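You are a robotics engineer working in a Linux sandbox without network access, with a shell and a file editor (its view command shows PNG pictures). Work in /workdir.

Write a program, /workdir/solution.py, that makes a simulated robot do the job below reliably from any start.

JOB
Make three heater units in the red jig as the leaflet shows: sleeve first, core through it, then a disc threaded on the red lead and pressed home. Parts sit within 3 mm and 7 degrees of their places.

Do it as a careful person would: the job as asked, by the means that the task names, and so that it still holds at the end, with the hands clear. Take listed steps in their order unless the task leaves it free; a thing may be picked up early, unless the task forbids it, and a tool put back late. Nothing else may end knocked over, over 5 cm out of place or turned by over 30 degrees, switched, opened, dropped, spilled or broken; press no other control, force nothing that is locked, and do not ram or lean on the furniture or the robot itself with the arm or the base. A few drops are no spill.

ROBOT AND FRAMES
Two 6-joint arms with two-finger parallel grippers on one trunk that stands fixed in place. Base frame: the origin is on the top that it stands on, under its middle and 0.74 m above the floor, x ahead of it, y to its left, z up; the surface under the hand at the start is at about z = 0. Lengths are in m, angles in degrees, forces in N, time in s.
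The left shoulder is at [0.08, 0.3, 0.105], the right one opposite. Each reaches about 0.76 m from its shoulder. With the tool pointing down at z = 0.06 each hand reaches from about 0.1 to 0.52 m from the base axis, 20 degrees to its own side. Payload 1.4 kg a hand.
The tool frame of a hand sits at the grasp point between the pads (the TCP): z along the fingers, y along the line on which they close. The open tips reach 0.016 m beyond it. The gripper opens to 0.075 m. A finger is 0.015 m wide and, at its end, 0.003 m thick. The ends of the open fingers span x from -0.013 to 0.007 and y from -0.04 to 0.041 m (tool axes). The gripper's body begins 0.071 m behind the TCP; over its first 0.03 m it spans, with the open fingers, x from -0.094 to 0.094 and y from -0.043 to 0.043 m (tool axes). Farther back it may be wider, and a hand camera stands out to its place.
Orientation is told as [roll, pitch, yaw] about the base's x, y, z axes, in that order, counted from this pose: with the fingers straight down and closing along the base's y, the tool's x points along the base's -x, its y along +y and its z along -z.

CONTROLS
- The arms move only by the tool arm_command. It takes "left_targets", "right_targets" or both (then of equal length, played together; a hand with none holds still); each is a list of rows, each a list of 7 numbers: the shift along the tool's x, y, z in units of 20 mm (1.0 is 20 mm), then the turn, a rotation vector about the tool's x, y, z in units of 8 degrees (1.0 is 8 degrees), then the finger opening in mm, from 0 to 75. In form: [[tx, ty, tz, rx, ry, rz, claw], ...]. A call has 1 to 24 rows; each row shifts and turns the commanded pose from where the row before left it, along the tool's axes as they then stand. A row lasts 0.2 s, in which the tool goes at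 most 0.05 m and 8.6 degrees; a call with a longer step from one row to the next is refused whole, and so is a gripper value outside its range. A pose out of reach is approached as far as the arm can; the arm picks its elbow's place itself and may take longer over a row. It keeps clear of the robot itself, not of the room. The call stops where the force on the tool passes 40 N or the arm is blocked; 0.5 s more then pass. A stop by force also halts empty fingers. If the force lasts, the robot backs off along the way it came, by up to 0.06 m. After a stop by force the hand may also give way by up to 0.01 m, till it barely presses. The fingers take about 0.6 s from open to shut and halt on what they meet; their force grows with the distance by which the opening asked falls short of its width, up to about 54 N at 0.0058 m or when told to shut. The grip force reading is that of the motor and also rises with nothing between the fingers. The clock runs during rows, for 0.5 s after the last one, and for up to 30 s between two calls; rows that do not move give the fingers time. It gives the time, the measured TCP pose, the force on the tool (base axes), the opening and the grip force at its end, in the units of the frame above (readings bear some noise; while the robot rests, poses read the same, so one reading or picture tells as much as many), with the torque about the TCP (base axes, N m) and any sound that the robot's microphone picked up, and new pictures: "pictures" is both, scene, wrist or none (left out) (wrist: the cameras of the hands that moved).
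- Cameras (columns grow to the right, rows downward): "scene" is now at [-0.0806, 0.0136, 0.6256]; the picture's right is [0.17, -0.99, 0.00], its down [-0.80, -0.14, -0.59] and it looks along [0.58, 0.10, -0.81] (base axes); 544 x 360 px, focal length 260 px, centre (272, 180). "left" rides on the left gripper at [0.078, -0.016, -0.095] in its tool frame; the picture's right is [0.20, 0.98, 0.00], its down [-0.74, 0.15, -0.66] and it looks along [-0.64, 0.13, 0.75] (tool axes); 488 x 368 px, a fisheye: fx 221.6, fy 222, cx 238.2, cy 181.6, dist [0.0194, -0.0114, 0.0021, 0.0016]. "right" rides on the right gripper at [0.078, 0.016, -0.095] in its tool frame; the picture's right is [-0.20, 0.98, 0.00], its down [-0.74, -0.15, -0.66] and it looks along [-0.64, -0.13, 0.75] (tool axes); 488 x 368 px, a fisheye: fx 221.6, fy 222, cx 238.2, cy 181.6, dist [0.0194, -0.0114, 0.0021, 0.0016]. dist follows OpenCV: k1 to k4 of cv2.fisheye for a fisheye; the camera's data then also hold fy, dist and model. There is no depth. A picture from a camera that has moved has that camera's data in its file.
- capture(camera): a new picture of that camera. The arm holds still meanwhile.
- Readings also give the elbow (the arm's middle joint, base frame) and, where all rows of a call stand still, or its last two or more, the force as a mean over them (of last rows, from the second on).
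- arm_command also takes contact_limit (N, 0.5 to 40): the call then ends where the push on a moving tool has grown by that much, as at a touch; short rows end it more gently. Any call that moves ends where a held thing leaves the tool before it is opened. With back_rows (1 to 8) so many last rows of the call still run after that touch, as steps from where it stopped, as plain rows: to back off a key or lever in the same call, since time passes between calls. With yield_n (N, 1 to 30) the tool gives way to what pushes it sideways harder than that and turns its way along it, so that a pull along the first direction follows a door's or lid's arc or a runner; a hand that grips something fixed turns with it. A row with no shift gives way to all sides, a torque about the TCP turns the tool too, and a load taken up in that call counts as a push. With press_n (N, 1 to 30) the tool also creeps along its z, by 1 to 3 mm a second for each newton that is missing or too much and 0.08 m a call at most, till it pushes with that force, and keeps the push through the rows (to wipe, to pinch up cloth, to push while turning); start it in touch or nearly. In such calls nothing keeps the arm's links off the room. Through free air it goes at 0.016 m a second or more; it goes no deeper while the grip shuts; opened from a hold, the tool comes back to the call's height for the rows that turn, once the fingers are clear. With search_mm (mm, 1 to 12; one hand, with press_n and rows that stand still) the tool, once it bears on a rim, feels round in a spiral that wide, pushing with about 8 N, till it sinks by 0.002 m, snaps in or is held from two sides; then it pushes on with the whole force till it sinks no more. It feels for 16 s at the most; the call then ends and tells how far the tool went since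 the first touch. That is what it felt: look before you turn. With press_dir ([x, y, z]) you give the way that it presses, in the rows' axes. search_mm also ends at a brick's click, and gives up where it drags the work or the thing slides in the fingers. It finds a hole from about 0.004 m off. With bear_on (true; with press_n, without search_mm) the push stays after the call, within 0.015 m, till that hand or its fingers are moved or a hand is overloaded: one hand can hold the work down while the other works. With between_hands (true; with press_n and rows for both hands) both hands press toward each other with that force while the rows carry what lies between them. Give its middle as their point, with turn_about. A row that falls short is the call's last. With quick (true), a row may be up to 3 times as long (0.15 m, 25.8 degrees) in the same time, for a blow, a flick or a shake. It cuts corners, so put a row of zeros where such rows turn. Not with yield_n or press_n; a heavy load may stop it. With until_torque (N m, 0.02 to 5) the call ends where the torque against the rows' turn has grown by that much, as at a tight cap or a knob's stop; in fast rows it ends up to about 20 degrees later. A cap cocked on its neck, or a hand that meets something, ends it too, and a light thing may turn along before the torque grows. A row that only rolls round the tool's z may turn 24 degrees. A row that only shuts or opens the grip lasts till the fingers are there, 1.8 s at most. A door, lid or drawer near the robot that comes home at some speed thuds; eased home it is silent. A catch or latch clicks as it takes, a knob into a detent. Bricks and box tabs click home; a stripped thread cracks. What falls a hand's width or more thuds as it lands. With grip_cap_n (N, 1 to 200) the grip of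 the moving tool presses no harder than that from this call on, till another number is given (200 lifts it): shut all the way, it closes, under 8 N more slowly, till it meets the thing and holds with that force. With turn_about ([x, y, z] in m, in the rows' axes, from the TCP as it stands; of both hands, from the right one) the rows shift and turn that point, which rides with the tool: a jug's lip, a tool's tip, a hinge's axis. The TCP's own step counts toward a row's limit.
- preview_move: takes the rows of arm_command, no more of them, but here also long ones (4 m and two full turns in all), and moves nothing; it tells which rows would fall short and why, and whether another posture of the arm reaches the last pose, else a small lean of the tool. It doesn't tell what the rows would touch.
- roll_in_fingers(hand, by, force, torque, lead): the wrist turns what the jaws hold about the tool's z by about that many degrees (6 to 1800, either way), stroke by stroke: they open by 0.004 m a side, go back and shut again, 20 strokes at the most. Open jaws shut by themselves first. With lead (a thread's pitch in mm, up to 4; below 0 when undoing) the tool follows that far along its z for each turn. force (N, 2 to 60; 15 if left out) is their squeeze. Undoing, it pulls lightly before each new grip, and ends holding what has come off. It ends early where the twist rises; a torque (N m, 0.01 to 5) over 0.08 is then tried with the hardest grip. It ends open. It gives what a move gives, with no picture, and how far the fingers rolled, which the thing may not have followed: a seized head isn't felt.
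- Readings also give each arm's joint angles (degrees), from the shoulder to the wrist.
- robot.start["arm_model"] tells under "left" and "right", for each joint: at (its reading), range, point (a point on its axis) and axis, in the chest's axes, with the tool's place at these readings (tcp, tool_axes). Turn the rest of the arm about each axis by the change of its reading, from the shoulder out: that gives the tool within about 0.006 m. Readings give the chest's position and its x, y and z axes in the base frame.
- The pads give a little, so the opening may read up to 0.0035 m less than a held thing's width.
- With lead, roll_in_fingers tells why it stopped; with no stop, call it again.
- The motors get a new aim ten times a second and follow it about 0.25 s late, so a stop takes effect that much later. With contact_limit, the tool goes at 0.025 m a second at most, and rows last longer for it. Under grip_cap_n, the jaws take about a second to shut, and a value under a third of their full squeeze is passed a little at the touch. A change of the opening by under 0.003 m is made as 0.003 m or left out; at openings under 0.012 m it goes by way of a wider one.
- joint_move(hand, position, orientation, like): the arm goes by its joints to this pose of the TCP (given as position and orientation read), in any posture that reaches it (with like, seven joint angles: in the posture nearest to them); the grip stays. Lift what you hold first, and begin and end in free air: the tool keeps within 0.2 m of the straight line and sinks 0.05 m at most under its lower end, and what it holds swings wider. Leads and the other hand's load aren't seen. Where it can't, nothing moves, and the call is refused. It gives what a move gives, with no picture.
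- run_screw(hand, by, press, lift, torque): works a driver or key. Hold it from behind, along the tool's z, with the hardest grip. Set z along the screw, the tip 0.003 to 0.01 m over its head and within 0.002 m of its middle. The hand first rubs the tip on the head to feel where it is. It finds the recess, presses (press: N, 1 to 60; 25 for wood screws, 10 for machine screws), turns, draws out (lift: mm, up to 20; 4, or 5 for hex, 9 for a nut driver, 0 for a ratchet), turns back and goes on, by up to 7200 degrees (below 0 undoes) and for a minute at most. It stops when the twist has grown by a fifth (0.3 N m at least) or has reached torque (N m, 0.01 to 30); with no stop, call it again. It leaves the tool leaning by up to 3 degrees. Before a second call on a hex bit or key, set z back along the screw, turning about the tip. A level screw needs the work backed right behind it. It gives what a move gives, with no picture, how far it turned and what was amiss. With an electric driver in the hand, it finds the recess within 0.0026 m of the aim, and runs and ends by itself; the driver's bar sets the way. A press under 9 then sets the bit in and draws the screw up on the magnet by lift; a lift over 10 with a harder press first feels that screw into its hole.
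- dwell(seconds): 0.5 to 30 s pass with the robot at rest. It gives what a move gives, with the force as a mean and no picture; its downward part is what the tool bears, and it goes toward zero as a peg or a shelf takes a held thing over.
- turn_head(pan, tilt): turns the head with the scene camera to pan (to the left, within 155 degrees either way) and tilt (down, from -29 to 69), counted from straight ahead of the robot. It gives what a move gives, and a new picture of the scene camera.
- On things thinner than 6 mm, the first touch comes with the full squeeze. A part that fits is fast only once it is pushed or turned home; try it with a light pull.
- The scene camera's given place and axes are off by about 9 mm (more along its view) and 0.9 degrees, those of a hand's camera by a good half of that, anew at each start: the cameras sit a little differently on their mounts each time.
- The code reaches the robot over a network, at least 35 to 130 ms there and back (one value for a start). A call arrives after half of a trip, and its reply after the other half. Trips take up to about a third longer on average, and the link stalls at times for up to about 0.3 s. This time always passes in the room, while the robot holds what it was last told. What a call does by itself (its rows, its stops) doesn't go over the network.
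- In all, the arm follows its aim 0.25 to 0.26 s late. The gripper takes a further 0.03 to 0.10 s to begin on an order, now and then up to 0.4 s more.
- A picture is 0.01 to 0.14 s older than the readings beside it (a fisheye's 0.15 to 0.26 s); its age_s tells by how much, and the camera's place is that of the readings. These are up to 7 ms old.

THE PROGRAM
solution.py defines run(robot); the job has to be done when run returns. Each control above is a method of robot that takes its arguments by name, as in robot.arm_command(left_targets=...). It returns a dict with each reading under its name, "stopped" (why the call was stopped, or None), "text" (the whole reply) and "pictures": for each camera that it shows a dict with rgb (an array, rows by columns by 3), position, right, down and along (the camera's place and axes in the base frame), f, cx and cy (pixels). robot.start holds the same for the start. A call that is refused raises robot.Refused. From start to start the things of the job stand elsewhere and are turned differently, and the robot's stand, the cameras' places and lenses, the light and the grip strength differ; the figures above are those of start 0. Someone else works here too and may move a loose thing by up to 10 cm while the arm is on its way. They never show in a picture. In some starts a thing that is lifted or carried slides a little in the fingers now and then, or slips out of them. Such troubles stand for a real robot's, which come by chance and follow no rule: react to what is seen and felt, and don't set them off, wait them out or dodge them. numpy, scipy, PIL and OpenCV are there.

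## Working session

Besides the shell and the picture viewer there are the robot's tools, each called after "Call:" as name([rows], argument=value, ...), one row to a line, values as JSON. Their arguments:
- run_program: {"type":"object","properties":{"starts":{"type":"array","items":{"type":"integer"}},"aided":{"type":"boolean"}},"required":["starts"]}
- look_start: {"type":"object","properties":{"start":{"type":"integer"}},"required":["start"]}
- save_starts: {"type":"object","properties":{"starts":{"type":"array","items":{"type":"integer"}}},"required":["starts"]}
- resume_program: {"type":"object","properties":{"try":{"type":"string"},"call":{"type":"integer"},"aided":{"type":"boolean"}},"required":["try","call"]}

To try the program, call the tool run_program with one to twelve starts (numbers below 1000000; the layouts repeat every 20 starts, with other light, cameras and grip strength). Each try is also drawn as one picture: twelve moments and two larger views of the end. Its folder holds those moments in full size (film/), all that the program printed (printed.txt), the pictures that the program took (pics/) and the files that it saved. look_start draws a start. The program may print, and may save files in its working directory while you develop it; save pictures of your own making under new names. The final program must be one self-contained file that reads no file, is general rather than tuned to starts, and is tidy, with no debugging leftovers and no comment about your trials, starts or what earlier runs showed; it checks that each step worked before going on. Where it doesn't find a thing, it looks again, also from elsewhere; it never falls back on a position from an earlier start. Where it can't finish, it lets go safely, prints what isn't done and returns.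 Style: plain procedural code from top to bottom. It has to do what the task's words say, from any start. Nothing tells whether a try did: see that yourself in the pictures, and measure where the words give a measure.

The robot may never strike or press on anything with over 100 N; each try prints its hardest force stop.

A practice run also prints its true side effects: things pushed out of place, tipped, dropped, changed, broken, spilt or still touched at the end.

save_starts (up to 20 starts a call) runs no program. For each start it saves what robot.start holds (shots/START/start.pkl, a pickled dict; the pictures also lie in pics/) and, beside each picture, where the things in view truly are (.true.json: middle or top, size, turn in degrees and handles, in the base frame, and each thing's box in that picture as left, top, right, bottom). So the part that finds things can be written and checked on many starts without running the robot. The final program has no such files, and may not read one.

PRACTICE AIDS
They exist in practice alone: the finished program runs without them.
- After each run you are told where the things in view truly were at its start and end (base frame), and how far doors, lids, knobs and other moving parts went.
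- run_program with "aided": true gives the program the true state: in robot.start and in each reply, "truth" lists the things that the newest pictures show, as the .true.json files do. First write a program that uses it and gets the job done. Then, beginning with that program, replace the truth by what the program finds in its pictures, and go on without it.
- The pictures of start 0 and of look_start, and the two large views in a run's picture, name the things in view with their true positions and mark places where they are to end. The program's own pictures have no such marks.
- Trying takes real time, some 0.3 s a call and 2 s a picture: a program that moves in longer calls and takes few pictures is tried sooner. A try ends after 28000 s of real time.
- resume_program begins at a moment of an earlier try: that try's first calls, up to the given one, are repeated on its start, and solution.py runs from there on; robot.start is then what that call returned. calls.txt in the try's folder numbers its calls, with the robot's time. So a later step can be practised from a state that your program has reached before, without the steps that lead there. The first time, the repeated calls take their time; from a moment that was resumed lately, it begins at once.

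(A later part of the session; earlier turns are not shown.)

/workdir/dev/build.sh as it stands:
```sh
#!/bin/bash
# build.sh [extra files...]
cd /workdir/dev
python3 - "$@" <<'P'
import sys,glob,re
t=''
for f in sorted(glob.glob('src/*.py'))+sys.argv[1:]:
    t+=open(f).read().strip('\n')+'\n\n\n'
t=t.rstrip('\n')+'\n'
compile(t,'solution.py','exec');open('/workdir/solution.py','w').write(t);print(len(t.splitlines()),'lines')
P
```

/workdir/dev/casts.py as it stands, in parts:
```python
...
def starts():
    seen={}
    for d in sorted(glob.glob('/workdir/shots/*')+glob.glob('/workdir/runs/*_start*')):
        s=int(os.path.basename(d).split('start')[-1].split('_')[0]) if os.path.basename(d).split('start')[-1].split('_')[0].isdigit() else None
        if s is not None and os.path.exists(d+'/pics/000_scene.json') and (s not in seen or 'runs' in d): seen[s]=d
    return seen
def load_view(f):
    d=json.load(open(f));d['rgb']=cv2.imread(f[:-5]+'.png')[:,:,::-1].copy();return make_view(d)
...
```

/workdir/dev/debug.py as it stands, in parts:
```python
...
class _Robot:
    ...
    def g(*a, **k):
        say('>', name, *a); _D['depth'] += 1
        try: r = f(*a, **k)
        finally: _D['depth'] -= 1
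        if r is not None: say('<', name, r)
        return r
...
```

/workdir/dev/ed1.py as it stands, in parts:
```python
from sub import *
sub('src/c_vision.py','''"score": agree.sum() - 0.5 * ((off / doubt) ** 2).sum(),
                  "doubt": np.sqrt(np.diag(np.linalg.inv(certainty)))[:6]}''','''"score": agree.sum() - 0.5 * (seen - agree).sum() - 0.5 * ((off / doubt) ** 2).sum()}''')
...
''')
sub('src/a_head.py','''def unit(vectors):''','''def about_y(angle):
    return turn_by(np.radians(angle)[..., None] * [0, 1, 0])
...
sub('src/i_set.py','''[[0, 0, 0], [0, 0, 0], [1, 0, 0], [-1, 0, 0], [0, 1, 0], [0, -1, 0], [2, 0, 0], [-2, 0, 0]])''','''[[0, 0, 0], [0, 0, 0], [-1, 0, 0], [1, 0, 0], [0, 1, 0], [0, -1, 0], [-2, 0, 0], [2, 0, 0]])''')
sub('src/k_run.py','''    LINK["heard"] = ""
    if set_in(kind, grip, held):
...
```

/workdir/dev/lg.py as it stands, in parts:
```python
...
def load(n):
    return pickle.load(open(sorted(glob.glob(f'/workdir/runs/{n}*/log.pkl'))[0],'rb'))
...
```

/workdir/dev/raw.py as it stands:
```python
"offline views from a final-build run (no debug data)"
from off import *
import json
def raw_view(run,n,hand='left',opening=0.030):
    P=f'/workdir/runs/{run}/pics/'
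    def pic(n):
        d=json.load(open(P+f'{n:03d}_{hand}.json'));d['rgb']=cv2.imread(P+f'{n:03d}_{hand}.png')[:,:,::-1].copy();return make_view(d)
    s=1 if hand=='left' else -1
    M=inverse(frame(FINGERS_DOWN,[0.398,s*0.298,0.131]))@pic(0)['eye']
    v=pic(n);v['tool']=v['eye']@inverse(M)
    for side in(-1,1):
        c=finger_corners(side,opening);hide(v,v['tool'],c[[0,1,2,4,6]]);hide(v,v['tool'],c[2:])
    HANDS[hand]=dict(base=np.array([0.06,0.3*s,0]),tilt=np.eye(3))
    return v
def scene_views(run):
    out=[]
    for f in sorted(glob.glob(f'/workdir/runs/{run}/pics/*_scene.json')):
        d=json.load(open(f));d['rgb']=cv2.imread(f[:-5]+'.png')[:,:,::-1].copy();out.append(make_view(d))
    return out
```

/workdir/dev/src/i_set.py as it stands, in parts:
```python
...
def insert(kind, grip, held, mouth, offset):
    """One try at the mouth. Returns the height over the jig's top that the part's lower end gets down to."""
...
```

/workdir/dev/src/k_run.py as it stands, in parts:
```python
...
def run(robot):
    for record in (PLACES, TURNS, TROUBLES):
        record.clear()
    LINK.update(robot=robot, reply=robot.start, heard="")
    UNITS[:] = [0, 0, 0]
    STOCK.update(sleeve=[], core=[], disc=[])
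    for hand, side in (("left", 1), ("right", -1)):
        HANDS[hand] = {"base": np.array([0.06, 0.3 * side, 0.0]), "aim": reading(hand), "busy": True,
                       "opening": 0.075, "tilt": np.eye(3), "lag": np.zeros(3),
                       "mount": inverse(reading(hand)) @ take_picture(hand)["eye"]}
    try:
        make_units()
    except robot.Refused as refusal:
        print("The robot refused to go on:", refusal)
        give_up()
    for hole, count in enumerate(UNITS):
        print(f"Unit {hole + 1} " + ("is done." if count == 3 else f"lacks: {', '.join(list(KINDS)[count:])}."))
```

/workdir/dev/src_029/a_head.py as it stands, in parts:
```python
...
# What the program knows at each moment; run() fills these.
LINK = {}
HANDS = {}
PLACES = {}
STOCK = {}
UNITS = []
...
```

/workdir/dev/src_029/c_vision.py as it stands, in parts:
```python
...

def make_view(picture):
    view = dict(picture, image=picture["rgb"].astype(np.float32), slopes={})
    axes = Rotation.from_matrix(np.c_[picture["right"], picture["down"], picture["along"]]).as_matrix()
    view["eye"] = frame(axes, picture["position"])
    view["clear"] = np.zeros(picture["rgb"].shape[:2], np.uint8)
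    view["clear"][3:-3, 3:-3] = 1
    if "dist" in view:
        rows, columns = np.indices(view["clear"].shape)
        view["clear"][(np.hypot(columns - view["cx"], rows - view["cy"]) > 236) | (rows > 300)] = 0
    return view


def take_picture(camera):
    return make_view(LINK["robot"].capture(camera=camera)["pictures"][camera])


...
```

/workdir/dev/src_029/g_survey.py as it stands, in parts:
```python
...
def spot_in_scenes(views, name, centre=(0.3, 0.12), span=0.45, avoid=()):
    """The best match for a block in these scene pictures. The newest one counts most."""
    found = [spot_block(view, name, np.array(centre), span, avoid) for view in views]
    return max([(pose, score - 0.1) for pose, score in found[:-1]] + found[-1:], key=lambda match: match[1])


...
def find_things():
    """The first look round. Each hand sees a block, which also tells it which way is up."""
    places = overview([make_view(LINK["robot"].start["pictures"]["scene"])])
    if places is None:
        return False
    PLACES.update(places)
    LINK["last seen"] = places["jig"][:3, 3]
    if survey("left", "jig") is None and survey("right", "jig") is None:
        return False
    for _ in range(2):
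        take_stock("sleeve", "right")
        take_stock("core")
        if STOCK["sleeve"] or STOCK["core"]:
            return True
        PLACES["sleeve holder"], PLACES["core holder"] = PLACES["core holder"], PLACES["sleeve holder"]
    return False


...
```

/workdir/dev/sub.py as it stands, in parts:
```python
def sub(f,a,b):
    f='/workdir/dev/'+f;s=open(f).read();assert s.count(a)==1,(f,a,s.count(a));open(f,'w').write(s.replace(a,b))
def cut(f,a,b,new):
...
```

```bash
cd /workdir/dev; cat > /tmp/e.py <<'EOF'
import sys; sys.path.insert(0,'/workdir/dev')
from sub import sub
sub('src/a_head.py','LINK = {}\n','LINK = {}\nGAINS = {}\n')
sub('src/c_vision.py','''def make_view(picture):
    view = dict(picture, image=picture["rgb"].astype(np.float32), slopes={})
''','''def make_view(picture, gains=1.0):
    image = np.minimum(picture["rgb"] * gains, 255)
    view = dict(picture, rgb=image.astype(np.uint8), image=image.astype(np.float32), slopes={})
''')
sub('src/c_vision.py','''def take_picture(camera):
    return make_view(LINK["robot"].capture(camera=camera)["pictures"][camera])
''','''def white_balance(view):
    """The gains for red, green and blue that take out a camera's colour cast. The palest things in view are white."""
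    colours = view["image"][(view["clear"] > 0) & (view["image"].max(-1) < 250)]
    white = colours[colours.min(-1) >= np.percentile(colours.min(-1), 85)].mean(axis=0)
    return white.max() / white


def take_picture(camera):
    return make_view(LINK["robot"].capture(camera=camera)["pictures"][camera], GAINS[camera])
''')
sub('src/g_survey.py','''make_view(LINK["robot"].start["pictures"]["scene"])''','''make_view(LINK["robot"].start["pictures"]["scene"], GAINS["scene"])''')
sub('src/k_run.py','''    UNITS[:] = [0, 0, 0]
''','''    GAINS.update({camera: white_balance(make_view(picture)) for camera, picture in robot.start["pictures"].items()})
    UNITS[:] = [0, 0, 0]
''')
EOF
python /tmp/e.py; python - <<'EOF'
import pickle
s=pickle.load(open('/workdir/shots/800000/start.pkl','rb'));print(list(s['pictures']),s['pictures']['left']['rgb'].dtype)
EOF
cat ../shots/0/pics/000_scene.true.json | head -c 600; echo
cat > t_ov.py <<'EOF'
"overview margins, without and with white balance"
from casts import *
import sys
def truth(s):
    T={}
    for d in glob.glob('/workdir/shots/*'):
        if int(os.path.basename(d))%20==s%20:
            for f in glob.glob(d+'/pics/*.true.json'):
                J=json.load(open(f));J=J if isinstance(J,list) else next(v for v in J.values() if isinstance(v,list))
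                for t in J: T[t['name']]=np.array(t['centre'])
    return T
TR={k:truth(k) for k in range(20)};out=[]
S=[(s,d) for s,d in starts().items() if s>=int(sys.argv[2]) ][int(sys.argv[1])::2]
for s,d in S:
    fs=sorted(glob.glob(d+'/pics/*_scene.json'))[:2];row=[s,len(fs)]
    for bal in (0,1) if len(sys.argv)<4 else (1,1):
        if bal and len(row)>2 and len(sys.argv)>3: row+=row[2:];break
        V=[load_view(f) for f in fs]
        if bal: g=white_balance(V[0]);V=[make_view(v,g) for v in V]
        av=[];sc=[]
        for i in range(3):
            p,x=spot_in_scenes(V,'sleeve holder',avoid=av);av.append(p[:2,3]);sc.append(x)
        H=[TR[s%20][n][:2] for n in('sleeve holder','core holder')];miss=max(min(np.linalg.norm(a-h) for a in av[:2]) for h in H)
        j=spot_in_scenes(V,'jig');t=spot_in_scenes(V,'tray')
        row+=[*sc,miss,j[1],t[1],np.linalg.norm(t[0][:2,3]-TR[s%20]['shallow disc tray'][:2])]
    out.append(row)
pickle.dump(out,open(f'/tmp/ov{sys.argv[1]}.pkl','wb'))
EOF
cat > t_ov2.py <<'EOF'
import pickle,numpy as np
np.set_printoptions(precision=2,suppress=True,linewidth=200)
a=np.array(pickle.load(open('/tmp/ov0.pkl','rb'))+pickle.load(open('/tmp/ov1.pkl','rb')));P=lambda x:np.percentile(x,[0,2,50,98,100])
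for n in(2,1):
  for k,name in((2,'plain'),(9,'balanced')):
    b=a[a[:,1]==n]
    if not len(b): continue
    print(n,'pics',name,len(b),'2nd holder',P(b[:,k+1]),'3rd',P(b[:,k+2]),'jig',P(b[:,k+4])[:3],'tray',P(b[:,k+5])[:3])
    print('    holder missed',[(int(r[0]),round(r[k+1],2)) for r in b if r[k+3]>0.05][:14],'tray missed',[(int(r[0]),round(r[k+5],2),round(r[k+6],2)) for r in b if r[k+6]>0.06][:14])
EOF
time (python t_ov.py 0 0 & python t_ov.py 1 0; wait); python t_ov2.py
```

```text
['scene', 'right', 'left'] uint8
{"time_s": 0.0, "things": [{"name": "large sleeve", "centre": [0.334, -0.19, 0.019], "size": [0.006, 0.006, 0.03], "yaw": -123.0, "tilt": 0, "foot_top_z": [0.004, 0.034]}, {"name": "large core", "centre": [0.476, -0.094, 0.047], "size": [0.009, 0.009, 0.085], "yaw": -120.0, "tilt": 2, "foot_top_z": [0.004, 0.089]}, {"name": "large sleeve", "centre": [0.306, -0.234, 0.019], "size": [0.006, 0.006, 0.03], "yaw": -123.0, "tilt": 0, "foot_top_z": [0.004, 0.034]}, {"name": "large core", "centre": [0.454, -0.141, 0.047], "size": [0.009, 0.009, 0.085], "yaw": -111.0, "tilt": 2, "foot_top_z": [0.004, 0
Still running in the background as job /tmp/bash_jobs.1000/55437593b2dd (pid 6832).
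```

```bash
tail -n +3 /tmp/bash_jobs.1000/55437593b2dd/stdout; cat /tmp/bash_jobs.1000/55437593b2dd/stderr
```

```text
2 pics plain 116 2nd holder [0.55 0.61 0.73 0.8  0.81] 3rd [0.43 0.44 0.48 0.52 0.52] jig [0.51 0.52 0.61] tray [0.4  0.45 0.63]
    holder missed [(740717, np.float64(0.55))] tray missed []
2 pics balanced 116 2nd holder [0.64 0.64 0.75 0.8  0.82] 3rd [0.44 0.44 0.49 0.52 0.52] jig [0.52 0.54 0.63] tray [0.41 0.44 0.63]
    holder missed [] tray missed []
1 pics plain 36 2nd holder [0.55 0.58 0.71 0.78 0.79] 3rd [0.47 0.48 0.5  0.58 0.59] jig [0.52 0.52 0.59] tray [0.31 0.34 0.61]
    holder missed [] tray missed []
1 pics balanced 36 2nd holder [0.62 0.62 0.73 0.79 0.79] 3rd [0.48 0.49 0.51 0.58 0.59] jig [0.53 0.54 0.61] tray [0.32 0.34 0.61]
    holder missed [] tray missed []

real	19m28.522s
user	38m20.981s
sys	0m3.818s
```

Call:
save_starts(starts=[800020,800021,800022,800023,800024,800025,800026,800027,800028,800029,800030,800031,800032,800033,800034,800035,800036,800037,800038,800039])

```text
shots/800020: start.pkl, pics/000_scene.true.json, pics/000_right.true.json, pics/000_left.true.json
shots/800021: start.pkl, pics/000_scene.true.json, pics/000_right.true.json, pics/000_left.true.json
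shots/800022: start.pkl, pics/000_scene.true.json, pics/000_right.true.json, pics/000_left.true.json
shots/800023: start.pkl, pics/000_scene.true.json, pics/000_right.true.json, pics/000_left.true.json
shots/800024: start.pkl, pics/000_scene.true.json, pics/000_right.true.json, pics/000_left.true.json
shots/800025: start.pkl, pics/000_scene.true.json, pics/000_right.true.json, pics/000_left.true.json
shots/800026: start.pkl, pics/000_scene.true.json, pics/000_right.true.json, pics/000_left.true.json
shots/800027: start.pkl, pics/000_scene.true.json, pics/000_right.true.json, pics/000_left.true.json
shots/800028: start.pkl, pics/000_scene.true.json, pics/000_right.true.json, pics/000_left.true.json
shots/800029: start.pkl, pics/000_scene.true.json, pics/000_right.true.json, pics/000_left.true.json
shots/800030: start.pkl, pics/000_scene.true.json, pics/000_right.true.json, pics/000_left.true.json
shots/800031: start.pkl, pics/000_scene.true.json, pics/000_right.true.json, pics/000_left.true.json
shots/800032: start.pkl, pics/000_scene.true.json, pics/000_right.true.json, pics/000_left.true.json
shots/800033: start.pkl, pics/000_scene.true.json, pics/000_right.true.json, pics/000_left.true.json
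shots/800034: start.pkl, pics/000_scene.true.json, pics/000_right.true.json, pics/000_left.true.json
shots/800035: start.pkl, pics/000_scene.true.json, pics/000_right.true.json, pics/000_left.true.json
shots/800036: start.pkl, pics/000_scene.true.json, pics/000_right.true.json, pics/000_left.true.json
shots/800037: start.pkl, pics/000_scene.true.json, pics/000_right.true.json, pics/000_left.true.json
shots/800038: start.pkl, pics/000_scene.true.json, pics/000_right.true.json, pics/000_left.true.json
shots/800039: start.pkl, pics/000_scene.true.json, pics/000_right.true.json, pics/000_left.true.json
```

Call:
save_starts(starts=[800040,800041,800042,800043,800044,800045,800046,800047,800048,800049,800050,800051,800052,800053,800054,800055,800056,800057,800058,800059])

```text
shots/800040: start.pkl, pics/000_scene.true.json, pics/000_right.true.json, pics/000_left.true.json
shots/800041: start.pkl, pics/000_scene.true.json, pics/000_right.true.json, pics/000_left.true.json
shots/800042: start.pkl, pics/000_scene.true.json, pics/000_right.true.json, pics/000_left.true.json
shots/800043: start.pkl, pics/000_scene.true.json, pics/000_right.true.json, pics/000_left.true.json
shots/800044: start.pkl, pics/000_scene.true.json, pics/000_right.true.json, pics/000_left.true.json
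shots/800045: start.pkl, pics/000_scene.true.json, pics/000_right.true.json, pics/000_left.true.json
shots/800046: start.pkl, pics/000_scene.true.json, pics/000_right.true.json, pics/000_left.true.json
shots/800047: start.pkl, pics/000_scene.true.json, pics/000_right.true.json, pics/000_left.true.json
shots/800048: start.pkl, pics/000_scene.true.json, pics/000_right.true.json, pics/000_left.true.json
shots/800049: start.pkl, pics/000_scene.true.json, pics/000_right.true.json, pics/000_left.true.json
shots/800050: start.pkl, pics/000_scene.true.json, pics/000_right.true.json, pics/000_left.true.json
shots/800051: start.pkl, pics/000_scene.true.json, pics/000_right.true.json, pics/000_left.true.json
shots/800052: start.pkl, pics/000_scene.true.json, pics/000_right.true.json, pics/000_left.true.json
shots/800053: start.pkl, pics/000_scene.true.json, pics/000_right.true.json, pics/000_left.true.json
shots/800054: start.pkl, pics/000_scene.true.json, pics/000_right.true.json, pics/000_left.true.json
shots/800055: start.pkl, pics/000_scene.true.json, pics/000_right.true.json, pics/000_left.true.json
shots/800056: start.pkl, pics/000_scene.true.json, pics/000_right.true.json, pics/000_left.true.json
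shots/800057: start.pkl, pics/000_scene.true.json, pics/000_right.true.json, pics/000_left.true.json
shots/800058: start.pkl, pics/000_scene.true.json, pics/000_right.true.json, pics/000_left.true.json
shots/800059: start.pkl, pics/000_scene.true.json, pics/000_right.true.json, pics/000_left.true.json
```

Call:
save_starts(starts=[800060,800061,800062,800063,800064,800065,800066,800067,800068,800069,800070,800071,800072,800073,800074,800075,800076,800077,800078,800079])

```text
shots/800060: start.pkl, pics/000_scene.true.json, pics/000_right.true.json, pics/000_left.true.json
shots/800061: start.pkl, pics/000_scene.true.json, pics/000_right.true.json, pics/000_left.true.json
shots/800062: start.pkl, pics/000_scene.true.json, pics/000_right.true.json, pics/000_left.true.json
shots/800063: start.pkl, pics/000_scene.true.json, pics/000_right.true.json, pics/000_left.true.json
shots/800064: start.pkl, pics/000_scene.true.json, pics/000_right.true.json, pics/000_left.true.json
shots/800065: start.pkl, pics/000_scene.true.json, pics/000_right.true.json, pics/000_left.true.json
shots/800066: start.pkl, pics/000_scene.true.json, pics/000_right.true.json, pics/000_left.true.json
shots/800067: start.pkl, pics/000_scene.true.json, pics/000_right.true.json, pics/000_left.true.json
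shots/800068: start.pkl, pics/000_scene.true.json, pics/000_right.true.json, pics/000_left.true.json
shots/800069: start.pkl, pics/000_scene.true.json, pics/000_right.true.json, pics/000_left.true.json
shots/800070: start.pkl, pics/000_scene.true.json, pics/000_right.true.json, pics/000_left.true.json
shots/800071: start.pkl, pics/000_scene.true.json, pics/000_right.true.json, pics/000_left.true.json
shots/800072: start.pkl, pics/000_scene.true.json, pics/000_right.true.json, pics/000_left.true.json
shots/800073: start.pkl, pics/000_scene.true.json, pics/000_right.true.json, pics/000_left.true.json
shots/800074: start.pkl, pics/000_scene.true.json, pics/000_right.true.json, pics/000_left.true.json
shots/800075: start.pkl, pics/000_scene.true.json, pics/000_right.true.json, pics/000_left.true.json
shots/800076: start.pkl, pics/000_scene.true.json, pics/000_right.true.json, pics/000_left.true.json
shots/800077: start.pkl, pics/000_scene.true.json, pics/000_right.true.json, pics/000_left.true.json
shots/800078: start.pkl, pics/000_scene.true.json, pics/000_right.true.json, pics/000_left.true.json
shots/800079: start.pkl, pics/000_scene.true.json, pics/000_right.true.json, pics/000_left.true.json
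```

Call:
save_starts(starts=[800080,800081,800082,800083,800084,800085,800086,800087,800088,800089,800090,800091,800092,800093,800094,800095,800096,800097,800098,800099])

```text
shots/800080: start.pkl, pics/000_scene.true.json, pics/000_right.true.json, pics/000_left.true.json
shots/800081: start.pkl, pics/000_scene.true.json, pics/000_right.true.json, pics/000_left.true.json
shots/800082: start.pkl, pics/000_scene.true.json, pics/000_right.true.json, pics/000_left.true.json
shots/800083: start.pkl, pics/000_scene.true.json, pics/000_right.true.json, pics/000_left.true.json
shots/800084: start.pkl, pics/000_scene.true.json, pics/000_right.true.json, pics/000_left.true.json
shots/800085: start.pkl, pics/000_scene.true.json, pics/000_right.true.json, pics/000_left.true.json
shots/800086: start.pkl, pics/000_scene.true.json, pics/000_right.true.json, pics/000_left.true.json
shots/800087: start.pkl, pics/000_scene.true.json, pics/000_right.true.json, pics/000_left.true.json
shots/800088: start.pkl, pics/000_scene.true.json, pics/000_right.true.json, pics/000_left.true.json
shots/800089: start.pkl, pics/000_scene.true.json, pics/000_right.true.json, pics/000_left.true.json
shots/800090: start.pkl, pics/000_scene.true.json, pics/000_right.true.json, pics/000_left.true.json
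shots/800091: start.pkl, pics/000_scene.true.json, pics/000_right.true.json, pics/000_left.true.json
shots/800092: start.pkl, pics/000_scene.true.json, pics/000_right.true.json, pics/000_left.true.json
shots/800093: start.pkl, pics/000_scene.true.json, pics/000_right.true.json, pics/000_left.true.json
shots/800094: start.pkl, pics/000_scene.true.json, pics/000_right.true.json, pics/000_left.true.json
shots/800095: start.pkl, pics/000_scene.true.json, pics/000_right.true.json, pics/000_left.true.json
shots/800096: start.pkl, pics/000_scene.true.json, pics/000_right.true.json, pics/000_left.true.json
shots/800097: start.pkl, pics/000_scene.true.json, pics/000_right.true.json, pics/000_left.true.json
shots/800098: start.pkl, pics/000_scene.true.json, pics/000_right.true.json, pics/000_left.true.json
shots/800099: start.pkl, pics/000_scene.true.json, pics/000_right.true.json, pics/000_left.true.json
```

Call:
save_starts(starts=[800100,800101,800102,800103,800104,800105,800106,800107,800108,800109,800110,800111,800112,800113,800114,800115,800116,800117,800118,800119])

```text
shots/800100: start.pkl, pics/000_scene.true.json, pics/000_right.true.json, pics/000_left.true.json
shots/800101: start.pkl, pics/000_scene.true.json, pics/000_right.true.json, pics/000_left.true.json
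shots/800102: start.pkl, pics/000_scene.true.json, pics/000_right.true.json, pics/000_left.true.json
shots/800103: start.pkl, pics/000_scene.true.json, pics/000_right.true.json, pics/000_left.true.json
shots/800104: start.pkl, pics/000_scene.true.json, pics/000_right.true.json, pics/000_left.true.json
shots/800105: start.pkl, pics/000_scene.true.json, pics/000_right.true.json, pics/000_left.true.json
shots/800106: start.pkl, pics/000_scene.true.json, pics/000_right.true.json, pics/000_left.true.json
shots/800107: start.pkl, pics/000_scene.true.json, pics/000_right.true.json, pics/000_left.true.json
shots/800108: start.pkl, pics/000_scene.true.json, pics/000_right.true.json, pics/000_left.true.json
shots/800109: start.pkl, pics/000_scene.true.json, pics/000_right.true.json, pics/000_left.true.json
shots/800110: start.pkl, pics/000_scene.true.json, pics/000_right.true.json, pics/000_left.true.json
shots/800111: start.pkl, pics/000_scene.true.json, pics/000_right.true.json, pics/000_left.true.json
shots/800112: start.pkl, pics/000_scene.true.json, pics/000_right.true.json, pics/000_left.true.json
shots/800113: start.pkl, pics/000_scene.true.json, pics/000_right.true.json, pics/000_left.true.json
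shots/800114: start.pkl, pics/000_scene.true.json, pics/000_right.true.json, pics/000_left.true.json
shots/800115: start.pkl, pics/000_scene.true.json, pics/000_right.true.json, pics/000_left.true.json
shots/800116: start.pkl, pics/000_scene.true.json, pics/000_right.true.json, pics/000_left.true.json
shots/800117: start.pkl, pics/000_scene.true.json, pics/000_right.true.json, pics/000_left.true.json
shots/800118: start.pkl, pics/000_scene.true.json, pics/000_right.true.json, pics/000_left.true.json
shots/800119: start.pkl, pics/000_scene.true.json, pics/000_right.true.json, pics/000_left.true.json
```

```bash
cd /workdir/dev; cat > extremes.py <<'EOF'
"starts with the most unusual cameras"
from casts import *
R={}
for s,d in starts().items():
    for c in('scene','left','right'):
        v=load_view(f'{d}/pics/000_{c}.json');g=white_balance(v);b=make_view(v,g);im=cv2.GaussianBlur(b['image'],(0,0),1.5);ok=b['clear']>0
        m=ok&(im[...,0]<0.85*im[...,1])&(im[...,2]<1.2*im[...,1])&(im[...,1]>30);m=cv2.erode(m.astype(np.uint8),np.ones((7,7)))>0
        y=b['image'].mean(-1);fine=y-cv2.GaussianBlur(y,(0,0),1.0)
        G=lambda s_:np.percentile(np.hypot(*np.gradient(cv2.GaussianBlur(y,(0,0),s_)))[ok],99.7)
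        col=np.median(im[m],axis=0)
        R.setdefault(c,[]).append((s,g[1]/g[0],g[1]/g[2],col[1],fine[m].std()/col[1]*100,G(0.3)/G(2.0),(v['rgb'].max(-1)[ok]>=253).mean()*100,col[0]/col[1]))
for c,a in R.items():
    a=np.array(a);print(c,len(a))
    for k,n in enumerate('red blue level grain sharp clipped% mat_r'.split(),1):
        o=np.argsort(a[:,k]);print('  ',n,'med %.2f'%np.median(a[:,k]),'low',[(int(a[i,0]),float(round(a[i,k],2))) for i in o[:2]],'high',[(int(a[i,0]),float(round(a[i,k],2))) for i in o[::-1][:2]])
EOF
python extremes.py; ./build.sh debug.py
```

```text
scene 252
   red med 1.02 low [(740717, 0.86), (25, 0.92)] high [(800012, 1.12), (660518, 1.11)]
   blue med 0.96 low [(800035, 0.88), (6006, 0.88)] high [(740717, 1.1), (800082, 1.05)]
   level med 100.72 low [(0, 71.65), (800117, 74.39)] high [(2193, 132.11), (800037, 130.41)]
   grain med 1.26 low [(2025, 0.66), (5015, 0.71)] high [(690812, 6.09), (740616, 5.15)]
   sharp med 3.27 low [(800006, 2.61), (740900, 2.64)] high [(2015, 4.79), (16, 4.32)]
   clipped% med 1.45 low [(0, 0.0), (800078, 0.0)] high [(740312, 37.53), (2193, 36.18)]
   mat_r med 0.71 low [(800005, 0.68), (3016, 0.68)] high [(740312, 0.77), (147806, 0.76)]
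left 252
   red med 1.02 low [(13, 0.93), (800108, 0.93)] high [(4817, 1.18), (800118, 1.15)]
   blue med 0.96 low [(800021, 0.83), (2025, 0.87)] high [(800031, 1.08), (800055, 1.05)]
   level med 86.28 low [(800083, 60.37), (800113, 65.86)] high [(1, 121.13), (800115, 117.66)]
   grain med 1.11 low [(800092, 0.51), (800060, 0.52)] high [(800113, 2.48), (1136, 2.47)]
   sharp med 2.47 low [(18, 1.82), (740211, 1.84)] high [(25, 3.62), (6505, 3.58)]
   clipped% med 0.25 low [(1136, 0.0), (265, 0.0)] high [(1, 23.9), (800077, 20.99)]
   mat_r med 0.70 low [(9, 0.67), (800020, 0.68)] high [(800100, 0.75), (800068, 0.74)]
right 252
   red med 1.00 low [(800016, 0.91), (538, 0.91)] high [(800045, 1.11), (3009, 1.1)]
   blue med 0.95 low [(3, 0.86), (3009, 0.87)] high [(800004, 1.04), (800082, 1.04)]
   level med 95.71 low [(800011, 61.12), (800049, 69.98)] high [(800085, 130.84), (800051, 128.74)]
   grain med 1.02 low [(800039, 0.48), (3020, 0.48)] high [(4408, 2.01), (800094, 1.99)]
   sharp med 2.50 low [(800106, 1.83), (3, 1.85)] high [(158917, 3.71), (800016, 3.55)]
   clipped% med 0.00 low [(1136, 0.0), (143, 0.0)] high [(800016, 6.95), (740312, 5.81)]
   mat_r med 0.74 low [(81240, 0.7), (7003, 0.7)] high [(800016, 0.81), (1014, 0.78)]
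1773 lines
```

Call:
run_program(starts=[740717,800118,800021,800031,800083,800113,800115,800077,800016,800011,800085,800106], aided=true)

```text
start 740717: the program ran to its end; ended at 629 s after 687 calls; force stops 0; side effects: none; picture: runs/049_start740717/film.png
truly, at the start (base frame, m): large sleeve middle [0.352, -0.149, 0.019], turned -76.0 degrees; large core middle [0.516, -0.075, 0.047], turned -93.0 degrees; large sleeve middle [0.365, -0.199, 0.019], turned -76.0 degrees; large core middle [0.518, -0.127, 0.047], turned -84.0 degrees; large sleeve middle [0.378, -0.25, 0.019], turned -76.0 degrees; large core middle [0.523, -0.178, 0.047], turned -75.0 degrees; large disc middle [0.341, 0.322, 0.008], turned -94.0 degrees; large disc middle [0.376, 0.261, 0.008], turned -94.0 degrees; large disc middle [0.433, 0.305, 0.008], turned -94.0 degrees; shallow disc tray middle [0.384, 0.29, 0.008], turned -92.0 degrees; sleeve holder middle [0.365, -0.199, 0.008], turned -76.0 degrees; core holder middle [0.519, -0.127, 0.013], turned -86.0 degrees; small carton middle [0.707, -0.32, 0.04], turned -93.0 degrees; leaflet middle [0.674, 0.11, 0.133], turned -90.0 degrees; small carton middle [0.697, 0.5, 0.05], turned -86.0 degrees
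truly, at the end (base frame, m): large sleeve middle [0.327, 0.025, 0.031], turned -79.0 degrees; large core middle [0.328, 0.079, 0.047], turned -76.0 degrees; large sleeve middle [0.327, 0.08, 0.031], turned -73.0 degrees; large core middle [0.328, 0.135, 0.047], turned -80.0 degrees; large sleeve middle [0.327, 0.135, 0.031], turned -70.0 degrees; large core middle [0.328, 0.026, 0.047], turned -79.0 degrees; large disc middle [0.328, 0.135, 0.061], turned -110.0 degrees; large disc middle [0.329, 0.026, 0.061], turned -86.0 degrees; large disc middle [0.328, 0.079, 0.061], turned -97.0 degrees; shallow disc tray middle [0.384, 0.29, 0.008], turned -92.0 degrees; sleeve holder middle [0.365, -0.199, 0.008], turned -76.0 degrees; core holder middle [0.519, -0.128, 0.013], turned -86.0 degrees; small carton middle [0.697, 0.5, 0.05], turned -86.0 degrees; yellow tray middle [0.277, -0.835, 0.013], turned -90.0 degrees; small carton middle [0.707, -0.32, 0.04], turned -93.0 degrees
Unit 1 is done.
Unit 2 is done.
Unit 3 is done.
calls 641 time 628.7 cpu 37

start 800118: the program ran to its end; ended at 596 s after 622 calls; force stops 0; side effects: none; picture: runs/049_start800118/film.png
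truly, at the start (base frame, m): large core middle [0.52, -0.024, 0.047], turned -123.0 degrees; large core middle [0.496, -0.069, 0.047], turned -114.0 degrees; large core middle [0.475, -0.117, 0.047], turned -105.0 degrees; large disc middle [0.209, 0.463, 0.008], turned -75.0 degrees; large disc middle [0.263, 0.417, 0.008], turned -75.0 degrees; large disc middle [0.301, 0.477, 0.008], turned -75.0 degrees; shallow disc tray middle [0.26, 0.448, 0.008], turned -73.0 degrees; core holder middle [0.496, -0.07, 0.013], turned -116.0 degrees; small carton middle [0.707, -0.22, 0.04], turned -93.0 degrees; sleeve holder middle [0.213, -0.01, 0.008], turned -118.0 degrees
truly, at the end (base frame, m): large sleeve middle [0.327, 0.235, 0.031], turned -86.0 degrees; large core middle [0.327, 0.124, 0.047], turned -91.0 degrees; large sleeve middle [0.327, 0.18, 0.031], turned -90.0 degrees; large core middle [0.326, 0.181, 0.046], turned -90.0 degrees; large sleeve middle [0.327, 0.125, 0.031], turned -90.0 degrees; large core middle [0.328, 0.235, 0.047], turned -91.0 degrees; large disc middle [0.329, 0.235, 0.061], turned -96.0 degrees; large disc middle [0.327, 0.123, 0.061], turned -117.0 degrees; large disc middle [0.325, 0.181, 0.061], turned -116.0 degrees; shallow disc tray middle [0.26, 0.448, 0.008], turned -73.0 degrees; yellow tray middle [0.277, -0.735, 0.013], turned -90.0 degrees; leaflet middle [0.635, 0.268, 0.133], turned -81.0 degrees
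Unit 1 is done.
Unit 2 is done.
Unit 3 is done.
calls 576 time 596.4 cpu 38

start 800021: the program ran to its end; ended at 600 s after 610 calls; force stops 0; side effects: none; picture: runs/049_start800021/film.png
truly, at the start (base frame, m): large core middle [0.49, -0.063, 0.047], turned -87.0 degrees; large core middle [0.497, -0.114, 0.047], turned -78.0 degrees; large core middle [0.508, -0.165, 0.047], turned -69.0 degrees; large disc middle [0.28, 0.314, 0.008], turned -72.0 degrees; large disc middle [0.335, 0.271, 0.008], turned -72.0 degrees; large disc middle [0.371, 0.333, 0.008], turned -72.0 degrees; shallow disc tray middle [0.331, 0.301, 0.008], turned -70.0 degrees; core holder middle [0.498, -0.115, 0.013], turned -80.0 degrees; sleeve holder middle [0.2, -0.155, 0.008], turned -87.0 degrees; leaflet middle [0.662, 0.119, 0.133], turned -87.0 degrees; small carton middle [0.707, -0.32, 0.04], turned -93.0 degrees; small carton middle [0.697, 0.5, 0.05], turned -86.0 degrees
truly, at the end (base frame, m): large sleeve middle [0.327, 0.08, 0.031], turned -84.0 degrees; large core middle [0.328, 0.081, 0.047], turned -81.0 degrees; large sleeve middle [0.327, 0.025, 0.031], turned -82.0 degrees; large core middle [0.327, 0.134, 0.047], turned -79.0 degrees; large sleeve middle [0.327, 0.135, 0.031], turned -77.0 degrees; large core middle [0.326, 0.026, 0.046], turned -81.0 degrees; large disc middle [0.325, 0.026, 0.061], turned -83.0 degrees; large disc middle [0.326, 0.133, 0.061], turned -73.0 degrees; large disc middle [0.328, 0.082, 0.061], turned -78.0 degrees; shallow disc tray middle [0.331, 0.301, 0.008], turned -70.0 degrees; sleeve holder middle [0.2, -0.155, 0.008], turned -87.0 degrees; core holder middle [0.498, -0.115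, 0.013], turned -80.0 degrees; small carton middle [0.697, 0.5, 0.05], turned -86.0 degrees; yellow tray middle [0.277, -0.835, 0.013], turned -90.0 degrees; small carton middle [0.707, -0.32, 0.04], turned -93.0 degrees
Unit 1 is done.
Unit 2 is done.
Unit 3 is done.
calls 563 time 600.0 cpu 38

start 800031: the program ran to its end; ended at 709 s after 679 calls; force stops 0; side effects: none; picture: runs/049_start800031/film.png
truly, at the start (base frame, m): large core middle [0.425, 0.028, 0.047], turned -97.0 degrees; large core middle [0.423, -0.024, 0.047], turned -88.0 degrees; large core middle [0.425, -0.076, 0.047], turned -79.0 degrees; large disc middle [0.263, 0.427, 0.008], turned -118.0 degrees; large disc middle [0.272, 0.357, 0.008], turned -118.0 degrees; large disc middle [0.341, 0.375, 0.008], turned -118.0 degrees; shallow disc tray middle [0.29, 0.381, 0.008], turned -116.0 degrees; leaflet middle [0.578, 0.212, 0.133], turned -90.0 degrees; small carton middle [0.607, -0.22, 0.04], turned -93.0 degrees; core holder middle [0.424, -0.025, 0.013], turned -90.0 degrees; small carton middle [0.597, 0.6, 0.05], turned -86.0 degrees; sleeve holder middle [0.152, 0.041, 0.008], turned -57.0 degrees
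truly, at the end (base frame, m): large sleeve middle [0.227, 0.235, 0.031], turned 60.0 degrees; large core middle [0.226, 0.235, 0.047], turned -105.0 degrees; large sleeve middle [0.227, 0.125, 0.031], turned 60.0 degrees; large core middle [0.226, 0.181, 0.046], turned -1.0 degrees; large sleeve middle [0.227, 0.18, 0.031], turned 45.0 degrees; large core middle [0.226, 0.126, 0.046], turned -75.0 degrees; large disc middle [0.226, 0.127, 0.061], turned -98.0 degrees; large disc middle [0.225, 0.182, 0.061], turned -136.0 degrees; large disc middle [0.225, 0.235, 0.061], turned -146.0 degrees; shallow disc tray middle [0.29, 0.381, 0.008], turned -116.0 degrees; yellow tray middle [0.177, -0.735, 0.013], turned -90.0 degrees; small carton middle [0.607, -0.22, 0.04], turned -93.0 degrees; small carton middle [0.597, 0.6, 0.05], turned -86.0 degrees
Unit 1 is done.
Unit 2 is done.
Unit 3 is done.
calls 631 time 708.6 cpu 38

start 800083: the program ran to its end; ended at 629 s after 650 calls; force stops 0; side effects: none; picture: runs/049_start800083/film.png
truly, at the start (base frame, m): large core middle [0.375, 0.111, 0.047], turned -122.0 degrees; large core middle [0.351, 0.065, 0.047], turned -113.0 degrees; large core middle [0.331, 0.017, 0.047], turned -104.0 degrees; large disc middle [0.236, 0.41, 0.008], turned -117.0 degrees; large disc middle [0.244, 0.34, 0.008], turned -117.0 degrees; large disc middle [0.314, 0.359, 0.008], turned -117.0 degrees; shallow disc tray middle [0.263, 0.365, 0.008], turned -115.0 degrees; leaflet middle [0.531, 0.153, 0.133], turned -89.0 degrees; small carton middle [0.557, -0.22, 0.04], turned -93.0 degrees; core holder middle [0.352, 0.064, 0.013], turned -115.0 degrees; small carton middle [0.547, 0.6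, 0.05], turned -86.0 degrees; sleeve holder middle [0.098, -0.108, 0.008], turned -86.0 degrees
truly, at the end (base frame, m): large sleeve middle [0.177, 0.235, 0.031], turned 0.0 degrees; large core middle [0.177, 0.124, 0.047], turned -90.0 degrees; large sleeve middle [0.177, 0.125, 0.031], turned 45.0 degrees; large core middle [0.178, 0.18, 0.047], turned -90.0 degrees; large sleeve middle [0.177, 0.18, 0.031], turned -76.0 degrees; large core middle [0.176, 0.236, 0.046], turned -90.0 degrees; large disc middle [0.178, 0.124, 0.061], turned -157.0 degrees; large disc middle [0.175, 0.236, 0.061], turned -98.0 degrees; large disc middle [0.179, 0.18, 0.061], turned -127.0 degrees; shallow disc tray middle [0.263, 0.365, 0.008], turned -115.0 degrees; small carton middle [0.557, -0.22, 0.04], turned -93.0 degrees; yellow tray middle [0.127, -0.735, 0.013], turned -90.0 degrees; small carton middle [0.547, 0.6, 0.05], turned -86.0 degrees; sleeve holder middle [0.099, -0.108, 0.008], turned -86.0 degrees
Unit 1 is done.
Unit 2 is done.
Unit 3 is done.
calls 604 time 629.3 cpu 37

start 800113: the program ran to its end; ended at 675 s after 666 calls; force stops 0; side effects: none; picture: runs/049_start800113/film.png
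truly, at the start (base frame, m): large core middle [0.518, -0.146, 0.047], turned -94.0 degrees; large core middle [0.522, -0.25, 0.047], turned -76.0 degrees; large disc middle [0.36, 0.279, 0.008], turned -95.0 degrees; large disc middle [0.395, 0.217, 0.008], turned -95.0 degrees; shallow disc tray middle [0.402, 0.247, 0.008], turned -93.0 degrees; core holder middle [0.519, -0.198, 0.013], turned -87.0 degrees; sleeve holder middle [0.202, -0.148, 0.008], turned -69.0 degrees; small carton middle [0.697, 0.4, 0.05], turned -86.0 degrees; small carton middle [0.707, -0.42, 0.04], turned -93.0 degrees; leaflet middle [0.665, -0.02, 0.133], turned -89.0 degrees
truly, at the end (base frame, m): large sleeve middle [0.327, -0.075, 0.031], turned -90.0 degrees; large core middle [0.325, 0.036, 0.046], turned -91.0 degrees; large sleeve middle [0.327, -0.02, 0.031], turned -76.0 degrees; large core middle [0.328, -0.074, 0.046], turned -90.0 degrees; large sleeve middle [0.327, 0.035, 0.031], turned -56.0 degrees; large core middle [0.328, -0.02, 0.047], turned -88.0 degrees; large disc middle [0.329, -0.019, 0.061], turned -95.0 degrees; large disc middle [0.325, 0.036, 0.061], turned -97.0 degrees; large disc middle [0.328, -0.073, 0.061], turned -86.0 degrees; shallow disc tray middle [0.402, 0.247, 0.008], turned -93.0 degrees; sleeve holder middle [0.202, -0.148, 0.008], turned -69.0 degrees; core holder middle [0.519, -0.199, 0.013], turned -87.0 degrees; small carton middle [0.697, 0.4, 0.05], turned -86.0 degrees; small carton middle [0.707, -0.42, 0.04], turned -93.0 degrees
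Unit 1 is done.
Unit 2 is done.
Unit 3 is done.
calls 620 time 674.5 cpu 36

start 800115: the program ran to its end; ended at 626 s after 618 calls; force stops 0; side effects: none; picture: runs/049_start800115/film.png
truly, at the start (base frame, m): leaflet middle [0.482, 0.179, 0.133], turned -99.0 degrees; small carton middle [0.557, -0.17, 0.04], turned -93.0 degrees; core holder middle [0.25, 0.068, 0.013], turned -94.0 degrees; shallow disc tray middle [0.171, 0.529, 0.008], turned -64.0 degrees; small carton middle [0.547, 0.65, 0.05], turned -86.0 degrees; sleeve holder middle [0.107, -0.012, 0.008], turned -104.0 degrees
truly, at the end (base frame, m): large sleeve middle [0.177, 0.175, 0.031], turned -45.0 degrees; large core middle [0.179, 0.285, 0.046], turned -70.0 degrees; large sleeve middle [0.177, 0.23, 0.031], turned -34.0 degrees; large core middle [0.178, 0.174, 0.047], turned -90.0 degrees; large sleeve middle [0.177, 0.285, 0.031], turned 20.0 degrees; large core middle [0.178, 0.231, 0.047], turned -80.0 degrees; large disc middle [0.179, 0.286, 0.061], turned -123.0 degrees; large disc middle [0.178, 0.231, 0.061], turned -124.0 degrees; large disc middle [0.179, 0.174, 0.061], turned -123.0 degrees; shallow disc tray middle [0.171, 0.529, 0.008], turned -64.0 degrees; yellow tray middle [0.127, -0.685, 0.013], turned -90.0 degrees; small carton middle [0.557, -0.17, 0.04], turned -93.0 degrees; small carton middle [0.547, 0.65, 0.05], turned -86.0 degrees; packet middle [0.177, -0.835, 0.015], turned -76.0 degrees
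Unit 1 is done.
Unit 2 is done.
Unit 3 is done.
calls 568 time 625.7 cpu 37

start 800077: the program ran to its end; ended at 651 s after 681 calls; force stops 0; side effects: none; picture: runs/049_start800077/film.png
truly, at the start (base frame, m): large sleeve middle [0.352, -0.149, 0.019], turned -76.0 degrees; large core middle [0.516, -0.075, 0.047], turned -93.0 degrees; large sleeve middle [0.365, -0.199, 0.019], turned -76.0 degrees; large core middle [0.518, -0.127, 0.047], turned -84.0 degrees; large sleeve middle [0.378, -0.25, 0.019], turned -76.0 degrees; large core middle [0.523, -0.178, 0.047], turned -75.0 degrees; large disc middle [0.341, 0.322, 0.008], turned -94.0 degrees; large disc middle [0.376, 0.261, 0.008], turned -94.0 degrees; large disc middle [0.433, 0.305, 0.008], turned -94.0 degrees; shallow disc tray middle [0.384, 0.29, 0.008], turned -92.0 degrees; sleeve holder middle [0.365, -0.199, 0.008], turned -76.0 degrees; core holder middle [0.519, -0.127, 0.013], turned -86.0 degrees; small carton middle [0.707, -0.32, 0.04], turned -93.0 degrees; leaflet middle [0.674, 0.11, 0.133], turned -90.0 degrees; small carton middle [0.697, 0.5, 0.05], turned -86.0 degrees
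truly, at the end (base frame, m): large sleeve middle [0.327, 0.08, 0.031], turned -76.0 degrees; large core middle [0.325, 0.08, 0.046], turned -79.0 degrees; large sleeve middle [0.327, 0.025, 0.031], turned -80.0 degrees; large core middle [0.328, 0.135, 0.047], turned -81.0 degrees; large sleeve middle [0.327, 0.135, 0.031], turned -75.0 degrees; large core middle [0.328, 0.026, 0.046], turned -80.0 degrees; large disc middle [0.329, 0.135, 0.061], turned -105.0 degrees; large disc middle [0.325, 0.08, 0.061], turned -86.0 degrees; large disc middle [0.328, 0.027, 0.061], turned -97.0 degrees; shallow disc tray middle [0.384, 0.29, 0.008], turned -92.0 degrees; sleeve holder middle [0.365, -0.2, 0.008], turned -75.0 degrees; core holder middle [0.519, -0.127, 0.013], turned -86.0 degrees; small carton middle [0.697, 0.5, 0.05], turned -86.0 degrees; yellow tray middle [0.277, -0.835, 0.013], turned -90.0 degrees; small carton middle [0.707, -0.32, 0.04], turned -93.0 degrees
Unit 1 is done.
Unit 2 is done.
Unit 3 is done.
calls 633 time 651.0 cpu 39

start 800016: the program ran to its end; ended at 694 s after 672 calls; force stops 0; side effects: none; picture: runs/049_start800016/film.png
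truly, at the start (base frame, m): large core middle [0.485, -0.107, 0.047], turned -74.0 degrees; large core middle [0.504, -0.156, 0.047], turned -65.0 degrees; large core middle [0.525, -0.203, 0.047], turned -56.0 degrees; large disc middle [0.35, 0.308, 0.008], turned -83.0 degrees; large disc middle [0.397, 0.256, 0.008], turned -83.0 degrees; shallow disc tray middle [0.398, 0.286, 0.008], turned -81.0 degrees; core holder middle [0.505, -0.156, 0.013], turned -67.0 degrees; sleeve holder middle [0.208, -0.115, 0.008], turned -95.0 degrees; small carton middle [0.707, -0.32, 0.04], turned -93.0 degrees; leaflet middle [0.676, 0.08, 0.133], turned -90.0 degrees; small carton middle [0.697, 0.5, 0.05], turned -86.0 degrees
truly, at the end (base frame, m): large sleeve middle [0.327, 0.135, 0.031], turned -77.0 degrees; large core middle [0.327, 0.027, 0.046], turned -80.0 degrees; large sleeve middle [0.327, 0.08, 0.031], turned -79.0 degrees; large core middle [0.328, 0.135, 0.047], turned -77.0 degrees; large sleeve middle [0.327, 0.025, 0.031], turned -79.0 degrees; large core middle [0.326, 0.082, 0.046], turned -80.0 degrees; large disc middle [0.329, 0.135, 0.061], turned -104.0 degrees; large disc middle [0.326, 0.082, 0.061], turned -73.0 degrees; large disc middle [0.327, 0.027, 0.061], turned -81.0 degrees; shallow disc tray middle [0.398, 0.286, 0.008], turned -81.0 degrees; sleeve holder middle [0.208, -0.114, 0.008], turned -95.0 degrees; core holder middle [0.505, -0.156, 0.013], turned -67.0 degrees; yellow tray middle [0.277, -0.835, 0.013], turned -90.0 degrees; small carton middle [0.697, 0.5, 0.05], turned -86.0 degrees; small carton middle [0.707, -0.32, 0.04], turned -93.0 degrees
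Unit 1 is done.
Unit 2 is done.
Unit 3 is done.
calls 624 time 693.6 cpu 39

start 800011: the program ran to its end; ended at 647 s after 679 calls; force stops 0; side effects: none; picture: runs/049_start800011/film.png
truly, at the start (base frame, m): large core middle [0.425, 0.028, 0.047], turned -97.0 degrees; large core middle [0.423, -0.024, 0.047], turned -88.0 degrees; large core middle [0.425, -0.076, 0.047], turned -79.0 degrees; large disc middle [0.263, 0.427, 0.008], turned -118.0 degrees; large disc middle [0.272, 0.357, 0.008], turned -118.0 degrees; large disc middle [0.341, 0.375, 0.008], turned -118.0 degrees; shallow disc tray middle [0.29, 0.381, 0.008], turned -116.0 degrees; leaflet middle [0.578, 0.212, 0.133], turned -90.0 degrees; small carton middle [0.607, -0.22, 0.04], turned -93.0 degrees; core holder middle [0.424, -0.025, 0.013], turned -90.0 degrees; small carton middle [0.597, 0.6, 0.05], turned -86.0 degrees; sleeve holder middle [0.152, 0.041, 0.008], turned -57.0 degrees
truly, at the end (base frame, m): large sleeve middle [0.227, 0.18, 0.031], turned 3.0 degrees; large core middle [0.225, 0.235, 0.046], turned -105.0 degrees; large sleeve middle [0.227, 0.125, 0.031], turned 53.0 degrees; large core middle [0.228, 0.18, 0.047], turned -90.0 degrees; large sleeve middle [0.227, 0.235, 0.031], turned 75.0 degrees; large core middle [0.226, 0.125, 0.046], turned -76.0 degrees; large disc middle [0.224, 0.235, 0.061], turned -97.0 degrees; large disc middle [0.225, 0.126, 0.061], turned -146.0 degrees; large disc middle [0.228, 0.181, 0.061], turned -136.0 degrees; shallow disc tray middle [0.29, 0.381, 0.008], turned -116.0 degrees; yellow tray middle [0.177, -0.735, 0.013], turned -90.0 degrees; small carton middle [0.607, -0.22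, 0.04], turned -93.0 degrees; small carton middle [0.597, 0.6, 0.05], turned -86.0 degrees
Unit 1 is done.
Unit 2 is done.
Unit 3 is done.
calls 627 time 646.6 cpu 40

start 800085: the program ran to its end; ended at 654 s after 679 calls; force stops 0; side effects: none; picture: runs/049_start800085/film.png
truly, at the start (base frame, m): large core middle [0.365, 0.132, 0.047], turned -107.0 degrees; large core middle [0.354, 0.081, 0.047], turned -98.0 degrees; large core middle [0.347, 0.029, 0.047], turned -89.0 degrees; leaflet middle [0.52, 0.219, 0.133], turned -89.0 degrees; small carton middle [0.557, -0.17, 0.04], turned -93.0 degrees; core holder middle [0.355, 0.08, 0.013], turned -100.0 degrees; shallow disc tray middle [0.102, 0.504, 0.008], turned -91.0 degrees; small carton middle [0.547, 0.65, 0.05], turned -86.0 degrees; sleeve holder middle [0.103, 0.012, 0.008], turned -102.0 degrees
truly, at the end (base frame, m): large sleeve middle [0.177, 0.175, 0.031], turned -90.0 degrees; large core middle [0.178, 0.286, 0.046], turned -60.0 degrees; large sleeve middle [0.177, 0.23, 0.031], turned -35.0 degrees; large core middle [0.178, 0.23, 0.047], turned -80.0 degrees; large sleeve middle [0.177, 0.285, 0.031], turned -4.0 degrees; large core middle [0.176, 0.176, 0.046], turned -90.0 degrees; large disc middle [0.179, 0.229, 0.061], turned 177.0 degrees; large disc middle [0.178, 0.287, 0.061], turned -153.0 degrees; large disc middle [0.175, 0.177, 0.061], turned -153.0 degrees; shallow disc tray middle [0.102, 0.504, 0.008], turned -91.0 degrees; yellow tray middle [0.127, -0.685, 0.013], turned -90.0 degrees; small carton middle [0.557, -0.17, 0.04], turned -93.0 degrees; small carton middle [0.547, 0.65, 0.05], turned -86.0 degrees; packet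 middle [0.177, -0.835, 0.015], turned -76.0 degrees
Unit 1 is done.
Unit 2 is done.
Unit 3 is done.
calls 632 time 653.7 cpu 40

start 800106: the program ran to its end; ended at 598 s after 638 calls; force stops 0; side effects: none; picture: runs/049_start800106/film.png
truly, at the start (base frame, m): large sleeve middle [0.251, -0.16, 0.019], turned -86.0 degrees; large core middle [0.521, -0.154, 0.047], turned -117.0 degrees; large sleeve middle [0.254, -0.212, 0.019], turned -86.0 degrees; large core middle [0.502, -0.202, 0.047], turned -108.0 degrees; large sleeve middle [0.257, -0.264, 0.019], turned -86.0 degrees; large core middle [0.486, -0.251, 0.047], turned -99.0 degrees; large disc middle [0.288, 0.208, 0.008], turned -66.0 degrees; large disc middle [0.348, 0.172, 0.008], turned -66.0 degrees; large disc middle [0.377, 0.237, 0.008], turned -66.0 degrees; shallow disc tray middle [0.341, 0.201, 0.008], turned -64.0 degrees; core holder middle [0.502, -0.203, 0.013], turned -110.0 degrees; sleeve holder middle [0.254, -0.212, 0.008], turned -86.0 degrees; small carton middle [0.697, 0.4, 0.05], turned -86.0 degrees; small carton middle [0.707, -0.42, 0.04], turned -93.0 degrees; leaflet middle [0.673, -0.035, 0.133], turned -92.0 degrees
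truly, at the end (base frame, m): large sleeve middle [0.327, -0.02, 0.031], turned -90.0 degrees; large core middle [0.328, -0.076, 0.047], turned -90.0 degrees; large sleeve middle [0.327, -0.075, 0.031], turned -90.0 degrees; large core middle [0.328, 0.036, 0.047], turned -90.0 degrees; large sleeve middle [0.327, 0.035, 0.031], turned -45.0 degrees; large core middle [0.326, -0.019, 0.046], turned -90.0 degrees; large disc middle [0.328, -0.077, 0.061], turned -39.0 degrees; large disc middle [0.328, 0.037, 0.061], turned -63.0 degrees; large disc middle [0.326, -0.018, 0.061], turned -63.0 degrees; sleeve holder middle [0.254, -0.213, 0.008], turned -86.0 degrees; shallow disc tray middle [0.341, 0.201, 0.008], turned -64.0 degrees; core holder middle [0.502, -0.203, 0.013], turned -110.0 degrees; small carton middle [0.697, 0.4, 0.05], turned -86.0 degrees; small carton middle [0.707, -0.42, 0.04], turned -93.0 degrees
Unit 1 is done.
Unit 2 is done.
Unit 3 is done.
calls 592 time 598.1 cpu 37
```

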